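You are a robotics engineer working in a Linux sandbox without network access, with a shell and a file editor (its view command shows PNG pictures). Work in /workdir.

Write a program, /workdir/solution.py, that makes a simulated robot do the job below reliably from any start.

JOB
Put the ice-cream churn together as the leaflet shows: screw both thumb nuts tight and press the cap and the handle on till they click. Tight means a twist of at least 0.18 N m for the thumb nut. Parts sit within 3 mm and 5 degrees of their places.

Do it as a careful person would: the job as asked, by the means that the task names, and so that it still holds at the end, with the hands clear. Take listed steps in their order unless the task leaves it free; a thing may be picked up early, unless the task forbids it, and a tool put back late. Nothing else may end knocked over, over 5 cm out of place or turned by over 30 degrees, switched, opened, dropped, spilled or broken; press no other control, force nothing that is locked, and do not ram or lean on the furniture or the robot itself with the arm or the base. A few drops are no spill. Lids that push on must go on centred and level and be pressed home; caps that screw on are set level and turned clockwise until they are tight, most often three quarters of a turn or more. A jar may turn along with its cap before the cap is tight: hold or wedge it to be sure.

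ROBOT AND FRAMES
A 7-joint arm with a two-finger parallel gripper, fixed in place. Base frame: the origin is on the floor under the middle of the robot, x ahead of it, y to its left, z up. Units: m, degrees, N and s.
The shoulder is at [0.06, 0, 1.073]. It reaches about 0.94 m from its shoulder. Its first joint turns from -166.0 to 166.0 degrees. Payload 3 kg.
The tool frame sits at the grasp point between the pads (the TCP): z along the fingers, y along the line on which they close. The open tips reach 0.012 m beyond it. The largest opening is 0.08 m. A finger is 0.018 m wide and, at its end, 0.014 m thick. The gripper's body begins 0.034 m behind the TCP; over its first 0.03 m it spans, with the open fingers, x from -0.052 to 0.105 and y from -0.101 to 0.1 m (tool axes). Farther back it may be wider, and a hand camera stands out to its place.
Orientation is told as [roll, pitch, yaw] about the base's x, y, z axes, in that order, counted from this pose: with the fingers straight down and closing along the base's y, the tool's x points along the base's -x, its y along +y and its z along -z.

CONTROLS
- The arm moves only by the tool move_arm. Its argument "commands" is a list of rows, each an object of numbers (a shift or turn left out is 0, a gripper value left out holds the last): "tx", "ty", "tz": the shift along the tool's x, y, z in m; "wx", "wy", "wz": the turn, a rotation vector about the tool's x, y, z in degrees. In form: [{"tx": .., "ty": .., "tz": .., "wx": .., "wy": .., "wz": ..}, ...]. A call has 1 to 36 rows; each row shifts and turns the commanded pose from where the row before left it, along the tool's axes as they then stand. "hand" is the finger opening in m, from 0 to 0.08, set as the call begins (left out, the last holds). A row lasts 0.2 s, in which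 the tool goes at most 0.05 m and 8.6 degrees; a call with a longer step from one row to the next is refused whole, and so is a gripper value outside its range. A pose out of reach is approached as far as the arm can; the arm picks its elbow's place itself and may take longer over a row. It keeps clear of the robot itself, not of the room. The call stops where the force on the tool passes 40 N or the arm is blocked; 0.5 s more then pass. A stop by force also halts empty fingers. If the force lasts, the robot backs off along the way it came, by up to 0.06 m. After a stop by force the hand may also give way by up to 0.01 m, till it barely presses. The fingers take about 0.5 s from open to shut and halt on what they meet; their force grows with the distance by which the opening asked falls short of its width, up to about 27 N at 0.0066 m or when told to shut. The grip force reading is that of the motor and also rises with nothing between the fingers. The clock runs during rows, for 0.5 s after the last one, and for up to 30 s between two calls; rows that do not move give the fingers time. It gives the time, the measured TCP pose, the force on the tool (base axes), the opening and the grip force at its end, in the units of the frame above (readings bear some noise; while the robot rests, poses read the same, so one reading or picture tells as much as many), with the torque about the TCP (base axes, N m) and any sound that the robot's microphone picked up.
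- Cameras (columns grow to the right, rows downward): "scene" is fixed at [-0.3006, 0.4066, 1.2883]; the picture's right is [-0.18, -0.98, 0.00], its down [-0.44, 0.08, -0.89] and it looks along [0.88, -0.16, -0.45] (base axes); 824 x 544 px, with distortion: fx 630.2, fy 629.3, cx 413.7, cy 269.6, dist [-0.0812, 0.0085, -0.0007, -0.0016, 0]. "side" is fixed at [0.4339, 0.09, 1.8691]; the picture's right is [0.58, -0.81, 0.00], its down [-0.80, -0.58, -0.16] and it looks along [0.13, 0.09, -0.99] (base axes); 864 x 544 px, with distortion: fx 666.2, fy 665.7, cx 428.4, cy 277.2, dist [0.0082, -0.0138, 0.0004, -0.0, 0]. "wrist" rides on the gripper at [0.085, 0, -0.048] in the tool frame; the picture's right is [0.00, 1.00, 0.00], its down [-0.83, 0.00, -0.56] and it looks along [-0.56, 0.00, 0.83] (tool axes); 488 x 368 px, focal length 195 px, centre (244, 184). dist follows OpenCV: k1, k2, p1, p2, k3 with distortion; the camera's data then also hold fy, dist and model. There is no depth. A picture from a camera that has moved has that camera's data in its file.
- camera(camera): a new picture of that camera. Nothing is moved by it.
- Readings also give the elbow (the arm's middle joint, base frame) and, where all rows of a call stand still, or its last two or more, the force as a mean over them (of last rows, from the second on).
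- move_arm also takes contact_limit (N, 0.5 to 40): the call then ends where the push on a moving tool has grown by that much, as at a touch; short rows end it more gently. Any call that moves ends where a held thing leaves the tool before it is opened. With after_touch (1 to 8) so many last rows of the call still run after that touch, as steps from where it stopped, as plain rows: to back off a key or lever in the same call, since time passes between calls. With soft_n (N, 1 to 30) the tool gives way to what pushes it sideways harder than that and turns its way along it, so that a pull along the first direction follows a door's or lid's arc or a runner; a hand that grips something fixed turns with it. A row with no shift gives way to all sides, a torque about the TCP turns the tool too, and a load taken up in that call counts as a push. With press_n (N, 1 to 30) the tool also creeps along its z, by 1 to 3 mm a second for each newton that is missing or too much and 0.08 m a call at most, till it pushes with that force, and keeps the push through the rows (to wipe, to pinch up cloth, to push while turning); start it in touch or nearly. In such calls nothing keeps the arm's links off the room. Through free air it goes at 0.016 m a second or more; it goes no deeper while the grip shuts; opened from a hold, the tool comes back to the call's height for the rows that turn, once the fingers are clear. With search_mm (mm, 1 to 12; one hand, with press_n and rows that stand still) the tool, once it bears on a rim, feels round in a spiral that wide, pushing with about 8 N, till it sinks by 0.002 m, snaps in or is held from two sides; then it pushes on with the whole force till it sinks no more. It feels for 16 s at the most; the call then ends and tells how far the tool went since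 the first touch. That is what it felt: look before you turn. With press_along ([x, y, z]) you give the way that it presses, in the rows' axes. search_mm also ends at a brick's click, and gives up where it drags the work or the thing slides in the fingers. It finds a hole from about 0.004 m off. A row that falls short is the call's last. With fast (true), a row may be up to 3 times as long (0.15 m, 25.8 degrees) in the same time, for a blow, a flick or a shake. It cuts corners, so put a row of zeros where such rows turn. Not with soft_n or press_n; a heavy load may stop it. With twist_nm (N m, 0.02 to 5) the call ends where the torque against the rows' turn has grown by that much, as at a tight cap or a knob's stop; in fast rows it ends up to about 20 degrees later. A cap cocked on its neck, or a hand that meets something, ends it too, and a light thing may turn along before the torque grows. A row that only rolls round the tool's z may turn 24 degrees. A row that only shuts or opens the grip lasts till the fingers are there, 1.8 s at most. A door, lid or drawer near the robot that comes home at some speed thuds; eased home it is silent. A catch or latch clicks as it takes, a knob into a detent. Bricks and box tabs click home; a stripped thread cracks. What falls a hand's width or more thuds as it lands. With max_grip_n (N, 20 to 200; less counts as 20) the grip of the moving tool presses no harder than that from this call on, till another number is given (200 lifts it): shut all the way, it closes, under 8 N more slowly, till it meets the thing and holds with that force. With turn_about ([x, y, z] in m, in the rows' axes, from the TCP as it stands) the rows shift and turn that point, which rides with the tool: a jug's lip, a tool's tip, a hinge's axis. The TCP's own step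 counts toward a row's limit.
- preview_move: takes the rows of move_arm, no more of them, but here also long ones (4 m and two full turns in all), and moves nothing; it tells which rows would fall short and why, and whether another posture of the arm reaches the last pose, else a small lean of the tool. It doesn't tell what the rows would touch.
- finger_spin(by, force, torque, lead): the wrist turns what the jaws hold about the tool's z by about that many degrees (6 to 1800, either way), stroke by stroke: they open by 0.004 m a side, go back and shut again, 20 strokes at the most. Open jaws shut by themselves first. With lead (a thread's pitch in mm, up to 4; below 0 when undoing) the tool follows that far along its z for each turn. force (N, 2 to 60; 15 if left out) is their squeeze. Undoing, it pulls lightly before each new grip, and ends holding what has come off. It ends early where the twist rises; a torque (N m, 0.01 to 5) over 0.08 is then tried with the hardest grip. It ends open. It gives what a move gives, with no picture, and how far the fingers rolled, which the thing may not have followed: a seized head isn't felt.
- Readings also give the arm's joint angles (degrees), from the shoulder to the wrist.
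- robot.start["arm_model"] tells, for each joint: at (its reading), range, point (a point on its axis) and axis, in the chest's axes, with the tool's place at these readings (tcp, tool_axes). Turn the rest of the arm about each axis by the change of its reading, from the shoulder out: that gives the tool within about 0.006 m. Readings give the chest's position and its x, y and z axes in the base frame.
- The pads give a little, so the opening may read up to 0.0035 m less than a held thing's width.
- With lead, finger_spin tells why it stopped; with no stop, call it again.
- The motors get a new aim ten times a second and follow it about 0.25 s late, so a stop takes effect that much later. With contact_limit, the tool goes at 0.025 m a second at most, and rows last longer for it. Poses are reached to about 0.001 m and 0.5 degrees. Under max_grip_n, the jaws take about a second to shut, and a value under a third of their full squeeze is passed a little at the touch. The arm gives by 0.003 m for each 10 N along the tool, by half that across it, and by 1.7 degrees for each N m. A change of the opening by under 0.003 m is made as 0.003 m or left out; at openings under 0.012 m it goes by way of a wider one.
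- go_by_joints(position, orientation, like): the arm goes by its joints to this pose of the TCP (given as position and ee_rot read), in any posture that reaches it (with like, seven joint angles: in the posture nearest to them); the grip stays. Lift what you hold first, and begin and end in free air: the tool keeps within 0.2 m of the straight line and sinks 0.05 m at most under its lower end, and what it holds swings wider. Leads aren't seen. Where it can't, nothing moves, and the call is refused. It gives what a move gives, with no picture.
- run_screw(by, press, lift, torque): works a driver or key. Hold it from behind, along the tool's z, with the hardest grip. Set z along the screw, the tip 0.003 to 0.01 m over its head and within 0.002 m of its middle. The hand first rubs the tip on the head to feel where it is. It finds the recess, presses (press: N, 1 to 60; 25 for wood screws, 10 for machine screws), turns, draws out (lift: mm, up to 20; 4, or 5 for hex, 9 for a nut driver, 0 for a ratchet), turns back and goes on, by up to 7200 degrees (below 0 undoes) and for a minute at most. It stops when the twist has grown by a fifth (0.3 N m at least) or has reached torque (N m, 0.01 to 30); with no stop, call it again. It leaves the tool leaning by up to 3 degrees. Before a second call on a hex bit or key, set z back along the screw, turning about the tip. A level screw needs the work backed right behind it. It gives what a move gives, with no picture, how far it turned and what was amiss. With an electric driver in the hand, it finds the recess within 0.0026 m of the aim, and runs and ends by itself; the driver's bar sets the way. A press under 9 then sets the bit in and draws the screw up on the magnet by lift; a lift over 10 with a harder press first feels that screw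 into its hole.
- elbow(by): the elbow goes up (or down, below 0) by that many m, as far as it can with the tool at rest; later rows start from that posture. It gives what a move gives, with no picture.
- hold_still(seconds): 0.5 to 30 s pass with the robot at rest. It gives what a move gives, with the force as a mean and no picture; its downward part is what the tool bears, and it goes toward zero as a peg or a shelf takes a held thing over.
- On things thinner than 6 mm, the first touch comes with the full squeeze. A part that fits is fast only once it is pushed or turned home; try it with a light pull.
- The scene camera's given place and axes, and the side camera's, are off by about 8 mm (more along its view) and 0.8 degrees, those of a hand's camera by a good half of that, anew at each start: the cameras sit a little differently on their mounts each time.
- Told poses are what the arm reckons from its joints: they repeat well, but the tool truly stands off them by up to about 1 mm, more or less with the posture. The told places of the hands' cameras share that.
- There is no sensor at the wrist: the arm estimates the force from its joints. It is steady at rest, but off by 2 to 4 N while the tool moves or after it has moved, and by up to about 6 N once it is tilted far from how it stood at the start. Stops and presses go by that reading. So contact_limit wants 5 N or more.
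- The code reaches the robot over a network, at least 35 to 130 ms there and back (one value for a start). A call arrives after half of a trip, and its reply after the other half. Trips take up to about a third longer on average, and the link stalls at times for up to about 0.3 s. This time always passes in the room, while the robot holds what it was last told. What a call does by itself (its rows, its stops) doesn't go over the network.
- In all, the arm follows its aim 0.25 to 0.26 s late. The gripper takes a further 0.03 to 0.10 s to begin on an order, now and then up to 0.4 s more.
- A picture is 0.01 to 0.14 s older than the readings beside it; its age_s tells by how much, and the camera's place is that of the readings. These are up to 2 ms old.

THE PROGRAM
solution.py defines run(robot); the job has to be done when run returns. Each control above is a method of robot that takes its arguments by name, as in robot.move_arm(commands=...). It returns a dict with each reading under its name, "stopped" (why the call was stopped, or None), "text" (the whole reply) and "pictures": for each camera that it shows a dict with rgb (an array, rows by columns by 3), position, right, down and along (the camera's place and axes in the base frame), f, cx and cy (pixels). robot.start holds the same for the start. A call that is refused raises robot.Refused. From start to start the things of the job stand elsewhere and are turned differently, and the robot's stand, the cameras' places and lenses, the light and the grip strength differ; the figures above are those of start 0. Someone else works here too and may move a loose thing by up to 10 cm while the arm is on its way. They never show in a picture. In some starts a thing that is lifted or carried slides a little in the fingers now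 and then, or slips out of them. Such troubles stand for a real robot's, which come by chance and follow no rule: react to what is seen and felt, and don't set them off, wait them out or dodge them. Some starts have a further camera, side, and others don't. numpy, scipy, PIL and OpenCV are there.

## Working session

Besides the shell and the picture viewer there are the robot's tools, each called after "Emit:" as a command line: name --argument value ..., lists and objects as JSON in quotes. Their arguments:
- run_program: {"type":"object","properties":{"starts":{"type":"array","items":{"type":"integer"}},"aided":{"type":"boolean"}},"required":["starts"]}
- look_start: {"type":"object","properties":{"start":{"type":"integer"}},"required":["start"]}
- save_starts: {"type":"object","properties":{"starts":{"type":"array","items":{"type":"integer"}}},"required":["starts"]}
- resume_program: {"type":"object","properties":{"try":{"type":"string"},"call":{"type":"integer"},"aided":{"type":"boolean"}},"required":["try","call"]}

Start 0 reads:
time: 0.0
position: [0.4968, -0.0448, 1.091]
ee_rot: [0.0, 0.0, 0.0]
wrist_force: [0.0, 0.0, 0.0]
torque: [0.0, 0.0, 0.0]
gripper_width: 0.08
gripper_force: 0.0
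joint angles: [-3.5, -19.7, -2.1, 136.6, -0.8, 63.1, -5.1]
elbow: [0.031, -0.0009, 1.3978]
chest position: [0.0, 0.0001, 1.0728]
chest axes: [[1.0, -0.0002, 0.0], [0.0002, 1.0, 0.0], [0.0, 0.0, 1.0]]
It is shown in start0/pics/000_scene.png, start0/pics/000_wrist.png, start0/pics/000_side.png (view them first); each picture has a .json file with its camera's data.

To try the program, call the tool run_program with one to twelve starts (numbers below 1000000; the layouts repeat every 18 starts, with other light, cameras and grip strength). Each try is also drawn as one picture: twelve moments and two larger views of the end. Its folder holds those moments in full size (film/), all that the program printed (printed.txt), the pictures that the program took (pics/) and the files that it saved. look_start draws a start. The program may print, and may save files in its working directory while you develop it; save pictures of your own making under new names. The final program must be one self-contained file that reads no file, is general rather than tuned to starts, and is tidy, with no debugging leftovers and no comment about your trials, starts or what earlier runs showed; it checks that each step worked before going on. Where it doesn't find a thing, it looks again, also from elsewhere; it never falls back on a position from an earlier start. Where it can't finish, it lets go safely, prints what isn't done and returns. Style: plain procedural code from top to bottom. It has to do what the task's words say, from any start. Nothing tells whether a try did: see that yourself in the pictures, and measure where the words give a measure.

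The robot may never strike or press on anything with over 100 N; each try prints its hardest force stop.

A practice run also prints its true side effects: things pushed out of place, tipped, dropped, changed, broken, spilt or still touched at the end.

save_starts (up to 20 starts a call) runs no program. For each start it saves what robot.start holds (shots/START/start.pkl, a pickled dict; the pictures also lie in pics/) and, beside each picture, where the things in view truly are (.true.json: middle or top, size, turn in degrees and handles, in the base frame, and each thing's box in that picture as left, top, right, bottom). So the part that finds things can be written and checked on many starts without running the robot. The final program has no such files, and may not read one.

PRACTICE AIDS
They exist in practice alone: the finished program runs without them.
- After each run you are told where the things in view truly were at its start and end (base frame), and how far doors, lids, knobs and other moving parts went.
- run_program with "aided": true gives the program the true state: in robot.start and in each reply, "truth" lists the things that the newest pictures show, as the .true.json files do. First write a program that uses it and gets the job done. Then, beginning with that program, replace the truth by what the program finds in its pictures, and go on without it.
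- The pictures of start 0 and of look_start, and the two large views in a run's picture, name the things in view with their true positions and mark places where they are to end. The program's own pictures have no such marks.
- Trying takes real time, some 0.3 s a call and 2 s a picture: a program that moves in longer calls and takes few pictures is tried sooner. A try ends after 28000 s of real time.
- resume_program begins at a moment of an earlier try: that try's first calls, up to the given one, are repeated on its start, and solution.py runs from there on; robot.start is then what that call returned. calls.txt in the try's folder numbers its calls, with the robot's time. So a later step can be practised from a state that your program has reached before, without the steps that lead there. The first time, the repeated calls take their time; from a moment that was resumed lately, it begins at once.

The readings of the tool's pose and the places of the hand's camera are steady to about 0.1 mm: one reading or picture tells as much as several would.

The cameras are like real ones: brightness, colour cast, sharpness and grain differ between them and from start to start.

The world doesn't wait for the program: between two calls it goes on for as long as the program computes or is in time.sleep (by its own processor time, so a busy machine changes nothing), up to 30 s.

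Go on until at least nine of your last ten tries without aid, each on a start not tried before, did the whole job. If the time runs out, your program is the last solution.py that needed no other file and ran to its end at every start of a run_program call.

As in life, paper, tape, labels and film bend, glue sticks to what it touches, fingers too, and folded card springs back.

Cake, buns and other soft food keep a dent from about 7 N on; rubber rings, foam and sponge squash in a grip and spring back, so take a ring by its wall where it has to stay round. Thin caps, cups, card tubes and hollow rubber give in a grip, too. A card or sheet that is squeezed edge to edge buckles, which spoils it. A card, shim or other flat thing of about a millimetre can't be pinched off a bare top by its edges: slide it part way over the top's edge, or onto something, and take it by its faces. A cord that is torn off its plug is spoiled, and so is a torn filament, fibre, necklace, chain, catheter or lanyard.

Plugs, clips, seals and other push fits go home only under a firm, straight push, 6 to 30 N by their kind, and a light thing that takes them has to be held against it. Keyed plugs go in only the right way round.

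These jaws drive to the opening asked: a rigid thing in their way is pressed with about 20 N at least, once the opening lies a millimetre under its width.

```bash
cd /workdir; ls -laR . | head -50; cat start0/pics/*.json; nproc; python3 -c "import cv2, scipy, numpy; print(cv2.__version__, scipy.__version__, numpy.__version__)"
```

```text
.:
total 16
drwxr-xr-x  4 agent agent 4096 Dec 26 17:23 .
drwxr-xr-x 22 root  root  4096 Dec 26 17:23 ..
drwxr-xr-x  2 agent agent 4096 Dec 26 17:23 pics
drwxr-xr-x  3 agent agent 4096 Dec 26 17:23 start0

./pics:
total 8
drwxr-xr-x 2 agent agent 4096 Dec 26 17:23 .
drwxr-xr-x 4 agent agent 4096 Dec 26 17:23 ..

./start0:
total 12
drwxr-xr-x 3 agent agent 4096 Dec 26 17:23 .
drwxr-xr-x 4 agent agent 4096 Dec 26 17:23 ..
drwxr-xr-x 2 agent agent 4096 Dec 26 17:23 pics

./start0/pics:
total 1408
drwxr-xr-x 2 agent agent   4096 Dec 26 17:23 .
drwxr-xr-x 3 agent agent   4096 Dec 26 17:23 ..
-rw-r--r-- 1 agent agent    280 Jan  1  1970 000_scene.json
-rw-r--r-- 1 agent agent 551055 Jan  1  1970 000_scene.png
-rw-r--r-- 1 agent agent    270 Jan  1  1970 000_side.json
-rw-r--r-- 1 agent agent 586919 Jan  1  1970 000_side.png
-rw-r--r-- 1 agent agent    195 Jan  1  1970 000_wrist.json
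-rw-r--r-- 1 agent agent 275594 Jan  1  1970 000_wrist.png
{"position": [-0.3006, 0.4066, 1.2883], "right": [-0.1789, -0.9839, 0.0], "down": [-0.4446, 0.0808, -0.8921], "along": [0.8777, -0.1596, -0.4519], "f": 630.2, "cx": 413.7, "cy": 269.6, "fy": 629.3, "dist": [-0.0812, 0.0085, -0.0007, -0.0016, 0], "model": "radial", "age_s": 0.022}{"position": [0.4339, 0.09, 1.8691], "right": [0.5845, -0.8114, 0.0], "down": [-0.8009, -0.5769, -0.1608], "along": [0.1305, 0.094, -0.987], "f": 666.2, "cx": 428.4, "cy": 277.2, "fy": 665.7, "dist": [0.0082, -0.0138, 0.0004, -0.0, 0], "model": "radial", "age_s": 0.039}{"position": [0.4119, -0.0449, 1.1389], "right": [0.0001, 1.0, -0.0001], "down": [0.8273, -0.0, 0.5618], "along": [0.5618, -0.0003, -0.8273], "f": 195.2, "cx": 244.0, "cy": 184.0, "age_s": 0.029}2
4.12.0 1.16.1 2.3.5
```

View /workdir/start0/pics/000_scene.png

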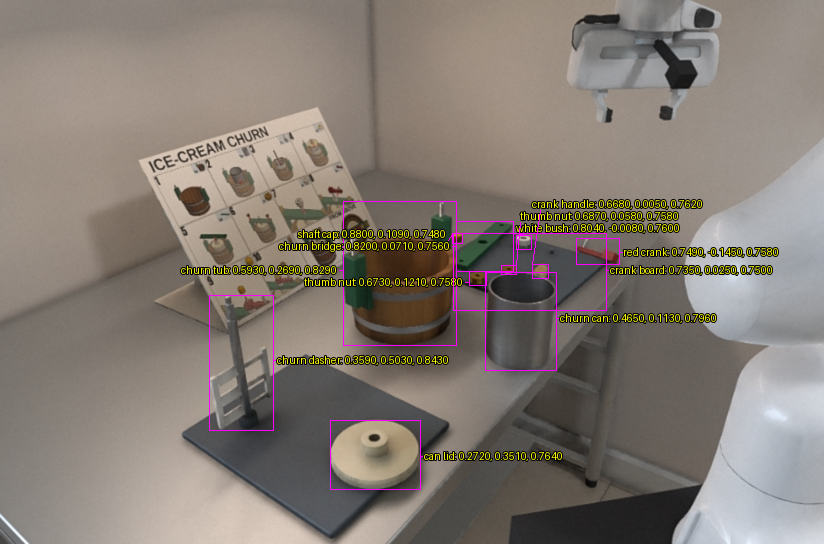

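View /workdir/start0/pics/000_wrist.png

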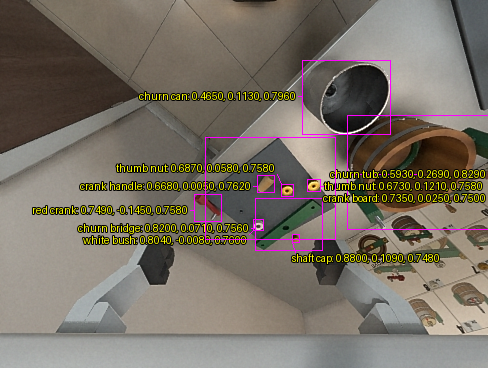

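View /workdir/start0/pics/000_side.png

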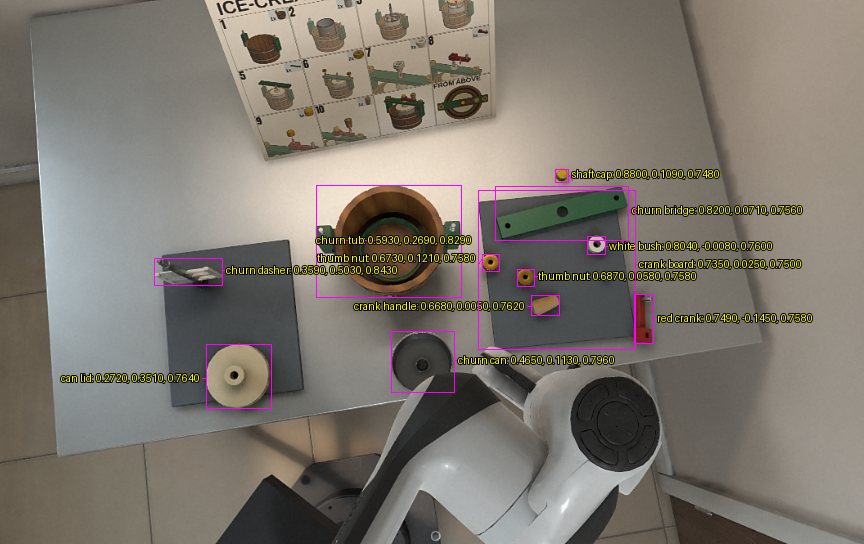

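Emit:
save_starts --starts '[0,1,2,3,4,5,6,7,8,9,10,11,12,13,14,15,16,17]'

```text
shots/0: start.pkl, pics/000_scene.true.json, pics/000_wrist.true.json, pics/000_side.true.json
shots/1: start.pkl, pics/000_scene.true.json, pics/000_wrist.true.json, pics/000_side.true.json
shots/2: start.pkl, pics/000_scene.true.json, pics/000_wrist.true.json, pics/000_side.true.json
shots/3: start.pkl, pics/000_scene.true.json, pics/000_wrist.true.json, pics/000_side.true.json
shots/4: start.pkl, pics/000_scene.true.json, pics/000_wrist.true.json, pics/000_side.true.json
shots/5: start.pkl, pics/000_scene.true.json, pics/000_wrist.true.json, pics/000_side.true.json
shots/6: start.pkl, pics/000_scene.true.json, pics/000_wrist.true.json, pics/000_side.true.json
shots/7: start.pkl, pics/000_scene.true.json, pics/000_wrist.true.json, pics/000_side.true.json
shots/8: start.pkl, pics/000_scene.true.json, pics/000_wrist.true.json, pics/000_side.true.json
shots/9: start.pkl, pics/000_scene.true.json, pics/000_wrist.true.json, pics/000_side.true.json
shots/10: start.pkl, pics/000_scene.true.json, pics/000_wrist.true.json, pics/000_side.true.json
shots/11: start.pkl, pics/000_scene.true.json, pics/000_wrist.true.json, pics/000_side.true.json
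shots/12: start.pkl, pics/000_scene.true.json, pics/000_wrist.true.json, pics/000_side.true.json
shots/13: start.pkl, pics/000_scene.true.json, pics/000_wrist.true.json, pics/000_side.true.json
shots/14: start.pkl, pics/000_scene.true.json, pics/000_wrist.true.json, pics/000_side.true.json
shots/15: start.pkl, pics/000_scene.true.json, pics/000_wrist.true.json, pics/000_side.true.json
shots/16: start.pkl, pics/000_scene.true.json, pics/000_wrist.true.json, pics/000_side.true.json
shots/17: start.pkl, pics/000_scene.true.json, pics/000_wrist.true.json, pics/000_side.true.json
```

```bash
cd /workdir; ls shots/0 shots/0/pics; cat shots/0/pics/000_side.true.json; echo; cat shots/0/pics/000_scene.true.json; python3 -c "
import pickle
s=pickle.load(open('shots/0/start.pkl','rb'))
for k,v in s.items():
    if k=='pictures':
        for c,p in v.items(): print(c,{a:(b if a!='rgb' else b.shape) for a,b in p.items()})
    else: print(k,':',v)
"
```

```text
shots/0:
pics
start.pkl

shots/0/pics:
000_scene.json
000_scene.png
000_scene.true.json
000_side.json
000_side.png
000_side.true.json
000_wrist.json
000_wrist.png
000_wrist.true.json
{"time_s": 0.0, "things": [{"name": "churn tub", "centre": [0.593, 0.269, 0.829], "size": [0.22, 0.174, 0.178], "yaw": -52.0, "tilt": 0, "foot_top_z": [0.74, 0.918], "box": [316, 185, 461, 297]}, {"name": "churn can", "centre": [0.465, 0.113, 0.796], "size": [0.096, 0.096, 0.112], "yaw": 50.0, "tilt": 0, "foot_top_z": [0.74, 0.852], "box": [391, 331, 454, 392]}, {"name": "churn dasher", "centre": [0.359, 0.503, 0.843], "size": [0.085, 0.012, 0.185], "yaw": -47.0, "tilt": 0, "foot_top_z": [0.75, 0.935], "box": [154, 258, 222, 285]}, {"name": "can lid", "centre": [0.272, 0.351, 0.764], "size": [0.105, 0.105, 0.029], "yaw": 12.0, "tilt": 0, "foot_top_z":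 [0.75, 0.779], "box": [206, 344, 271, 408]}, {"name": "churn bridge", "centre": [0.82, 0.071, 0.756], "size": [0.226, 0.038, 0.012], "yaw": 141.0, "tilt": 0, "foot_top_z": [0.75, 0.762], "box": [495, 186, 628, 240]}, {"name": "white bush", "centre": [0.804, -0.008, 0.76], "size": [0.028, 0.028, 0.021], "yaw": -49.0, "tilt": 0, "foot_top_z": [0.75, 0.771], "box": [587, 236, 605, 254]}, {"name": "red crank", "centre": [0.749, -0.145, 0.758], "size": [0.083, 0.024, 0.03], "yaw": 33.0, "tilt": 34, "foot_top_z": [0.738, 0.779], "box": [634, 294, 653, 343]}, {"name": "thumb nut", "centre": [0.687, 0.058, 0.758], "size": [0.028, 0.028, 0.016], "yaw": -90.0, "tilt": 0, "foot_top_z": [0.75, 0.766], "box": [517, 269, 534, 286]}, {"name": "thumb nut", "centre": [0.673, 0.121, 0.758], "size": [0.028, 0.028, 0.016], "yaw": -165.0, "tilt": 0, "foot_top_z": [0.75, 0.766], "box": [482, 254, 499, 271]}, {"name": "shaft cap", "centre": [0.88, 0.109, 0.748], "size": [0.02, 0.02, 0.017], "yaw": -40.0, "tilt": 0, "foot_top_z": [0.74, 0.757], "box": [555, 169, 568, 182]}, {"name": "crank handle", "centre": [0.668, 0.005, 0.762], "size": [0.026, 0.026, 0.044], "yaw": -34.0, "tilt": 86, "foot_top_z": [0.748, 0.776], "box": [531, 295, 559, 315]}, {"name": "crank board", "centre": [0.735, 0.025, 0.75], "size": [0.24, 0.26, 0.02], "yaw": -49.0, "tilt": 0, "foot_top_z": [0.74, 0.76], "box": [478, 190, 635, 349]}]}
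{"time_s": 0.0, "things": [{"name": "churn tub", "centre": [0.593, 0.269, 0.829], "size": [0.22, 0.174, 0.178], "yaw": -52.0, "tilt": 0, "foot_top_z": [0.74, 0.918], "box": [343, 201, 456, 345]}, {"name": "churn can", "centre": [0.465, 0.113, 0.796], "size": [0.096, 0.096, 0.112], "yaw": 50.0, "tilt": 0, "foot_top_z": [0.74, 0.852], "box": [485, 272, 556, 370]}, {"name": "churn dasher", "centre": [0.359, 0.503, 0.843], "size": [0.085, 0.012, 0.185], "yaw": -47.0, "tilt": 0, "foot_top_z": [0.75, 0.935], "box": [209, 295, 273, 430]}, {"name": "can lid", "centre": [0.272, 0.351, 0.764], "size": [0.105, 0.105, 0.029], "yaw": 12.0, "tilt": 0, "foot_top_z": [0.75, 0.779], "box": [330, 420, 420, 489]}, {"name": "churn bridge", "centre": [0.82, 0.071, 0.756], "size": [0.226, 0.038, 0.012], "yaw": 141.0, "tilt": 0, "foot_top_z": [0.75, 0.762], "box": [456, 221, 513, 271]}, {"name": "white bush", "centre": [0.804, -0.008, 0.76], "size": [0.028, 0.028, 0.021], "yaw": -49.0, "tilt": 0, "foot_top_z": [0.75, 0.771], "box": [516, 235, 531, 249]}, {"name": "red crank", "centre": [0.749, -0.145, 0.758], "size": [0.083, 0.024, 0.03], "yaw": 33.0, "tilt": 34, "foot_top_z": [0.738, 0.779], "box": [576, 238, 619, 264]}, {"name": "thumb nut", "centre": [0.687, 0.058, 0.758], "size": [0.028, 0.028, 0.016], "yaw": -90.0, "tilt": 0, "foot_top_z": [0.75, 0.766], "box": [501, 265, 516, 274]}, {"name": "thumb nut", "centre": [0.673, 0.121, 0.758], "size": [0.028, 0.028, 0.016], "yaw": -165.0, "tilt": 0, "foot_top_z": [0.75, 0.766], "box": [469, 271, 486, 285]}, {"name": "shaft cap", "centre": [0.88, 0.109, 0.748], "size": [0.02, 0.02, 0.017], "yaw": -40.0, "tilt": 0, "foot_top_z": [0.74, 0.757], "box": [452, 233, 462, 243]}, {"name": "crank handle", "centre": [0.668, 0.005, 0.762], "size": [0.026,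 0.026, 0.044], "yaw": -34.0, "tilt": 86, "foot_top_z": [0.748, 0.776], "box": [532, 264, 548, 278]}, {"name": "crank board", "centre": [0.735, 0.025, 0.75], "size": [0.24, 0.26, 0.02], "yaw": -49.0, "tilt": 0, "foot_top_z": [0.74, 0.76], "box": [453, 233, 606, 310]}]}stopped : None
text : time: 0.0
position: [0.4968, -0.0448, 1.091]
ee_rot: [0.0, 0.0, 0.0]
wrist_force: [0.0, 0.0, 0.0]
torque: [0.0, 0.0, 0.0]
gripper_width: 0.08
gripper_force: 0.0
joint angles: [-3.5, -19.7, -2.1, 136.6, -0.8, 63.1, -5.1]
elbow: [0.031, -0.0009, 1.3978]
chest position: [0.0, 0.0001, 1.0728]
chest axes: [[1.0, -0.0002, 0.0], [0.0002, 1.0, 0.0], [0.0, 0.0, 1.0]]
time : 0.0
position : [0.4968, -0.0448, 1.091]
ee_rot : [0.0, 0.0, 0.0]
wrist_force : [0.0, 0.0, 0.0]
torque : [0.0, 0.0, 0.0]
gripper_width : 0.08
gripper_force : 0.0
joint angles : [-3.5, -19.7, -2.1, 136.6, -0.8, 63.1, -5.1]
elbow : [0.031, -0.0009, 1.3978]
chest position : [0.0, 0.0001, 1.0728]
chest axes : [[1.0, -0.0002, 0.0], [0.0002, 1.0, 0.0], [0.0, 0.0, 1.0]]
scene {'position': array([-0.3006,  0.4066,  1.2883]), 'right': array([-0.1789, -0.9839,  0.    ]), 'down': array([-0.4446,  0.0808, -0.8921]), 'along': array([ 0.8777, -0.1596, -0.4519]), 'f': 630.2, 'cx': 413.7, 'cy': 269.6, 'fy': 629.3, 'dist': array([-0.0812,  0.0085, -0.0007, -0.0016,  0.    ]), 'model': 'radial', 'age_s': 0.022, 'rgb': (544, 824, 3)}
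wrist {'position': array([ 0.4119, -0.0449,  1.1389]), 'right': array([ 1.e-04,  1.e+00, -1.e-04]), 'down': array([ 0.8273, -0.    ,  0.5618]), 'along': array([ 5.618e-01, -3.000e-04, -8.273e-01]), 'f': 195.2, 'cx': 244.0, 'cy': 184.0, 'age_s': 0.029, 'rgb': (368, 488, 3)}
side {'position': array([0.4339, 0.09  , 1.8691]), 'right': array([ 0.5845, -0.8114,  0.    ]), 'down': array([-0.8009, -0.5769, -0.1608]), 'along': array([ 0.1305,  0.094 , -0.987 ]), 'f': 666.2, 'cx': 428.4, 'cy': 277.2, 'fy': 665.7, 'dist': array([ 0.0082, -0.0138,  0.0004, -0.    ,  0.    ]), 'model': 'radial', 'age_s': 0.039, 'rgb': (544, 864, 3)}
arm_model : {'at': [-3.51, -19.66, -2.15, 136.58, -0.84, 63.11, -5.15], 'range': [[-164.0, 164.0], [-99.0, 99.0], [-164.0, 164.0], [6.0, 174.0], [-164.0, 164.0], [-33.0, 179.0], [-209.0, 119.0]], 'point': [[0.06, 0.0, 0.0], [0.06, 0.0, 0.0], [-0.0461, 0.0065, 0.2976], [0.0312, -0.0013, 0.3253], [0.4092, -0.0367, 0.2249], [0.4092, -0.0367, 0.2249], [0.4968, -0.0446, 0.1179]], 'axis': [[0.0, 0.0, 1.0], [0.0613, 0.9981, 0.0], [-0.3359, 0.0206, 0.9417], [0.0965, 0.9953, 0.0126], [0.8879, -0.0803, -0.4529], [0.0899, 0.996, -0.0004], [-0.0007, -0.0003, -1.0]], 'slides': [False, False, False, False, False, False, False], 'tcp': [0.4967, -0.0447, 0.0179], 'tool_axes': [[-1.0, 0.0001, 0.0007], [0.0001, 1.0, -0.0003], [-0.0007, -0.0003, -1.0]]}
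```

```bash
cd /workdir; mkdir -p v; python3 -c "
import cv2,numpy as np
for c in ['scene','side','wrist']:
  for j in range(2):
    ims=[cv2.resize(cv2.imread(f'shots/{i}/pics/000_{c}.png'),(620,410),interpolation=cv2.INTER_AREA) for i in range(j*9,j*9+9)]
    cv2.imwrite(f'v/all_{c}{j}.png',np.vstack([np.hstack(ims[k*3:k*3+3]) for k in range(3)]))
"
```

```text
(no output)
```

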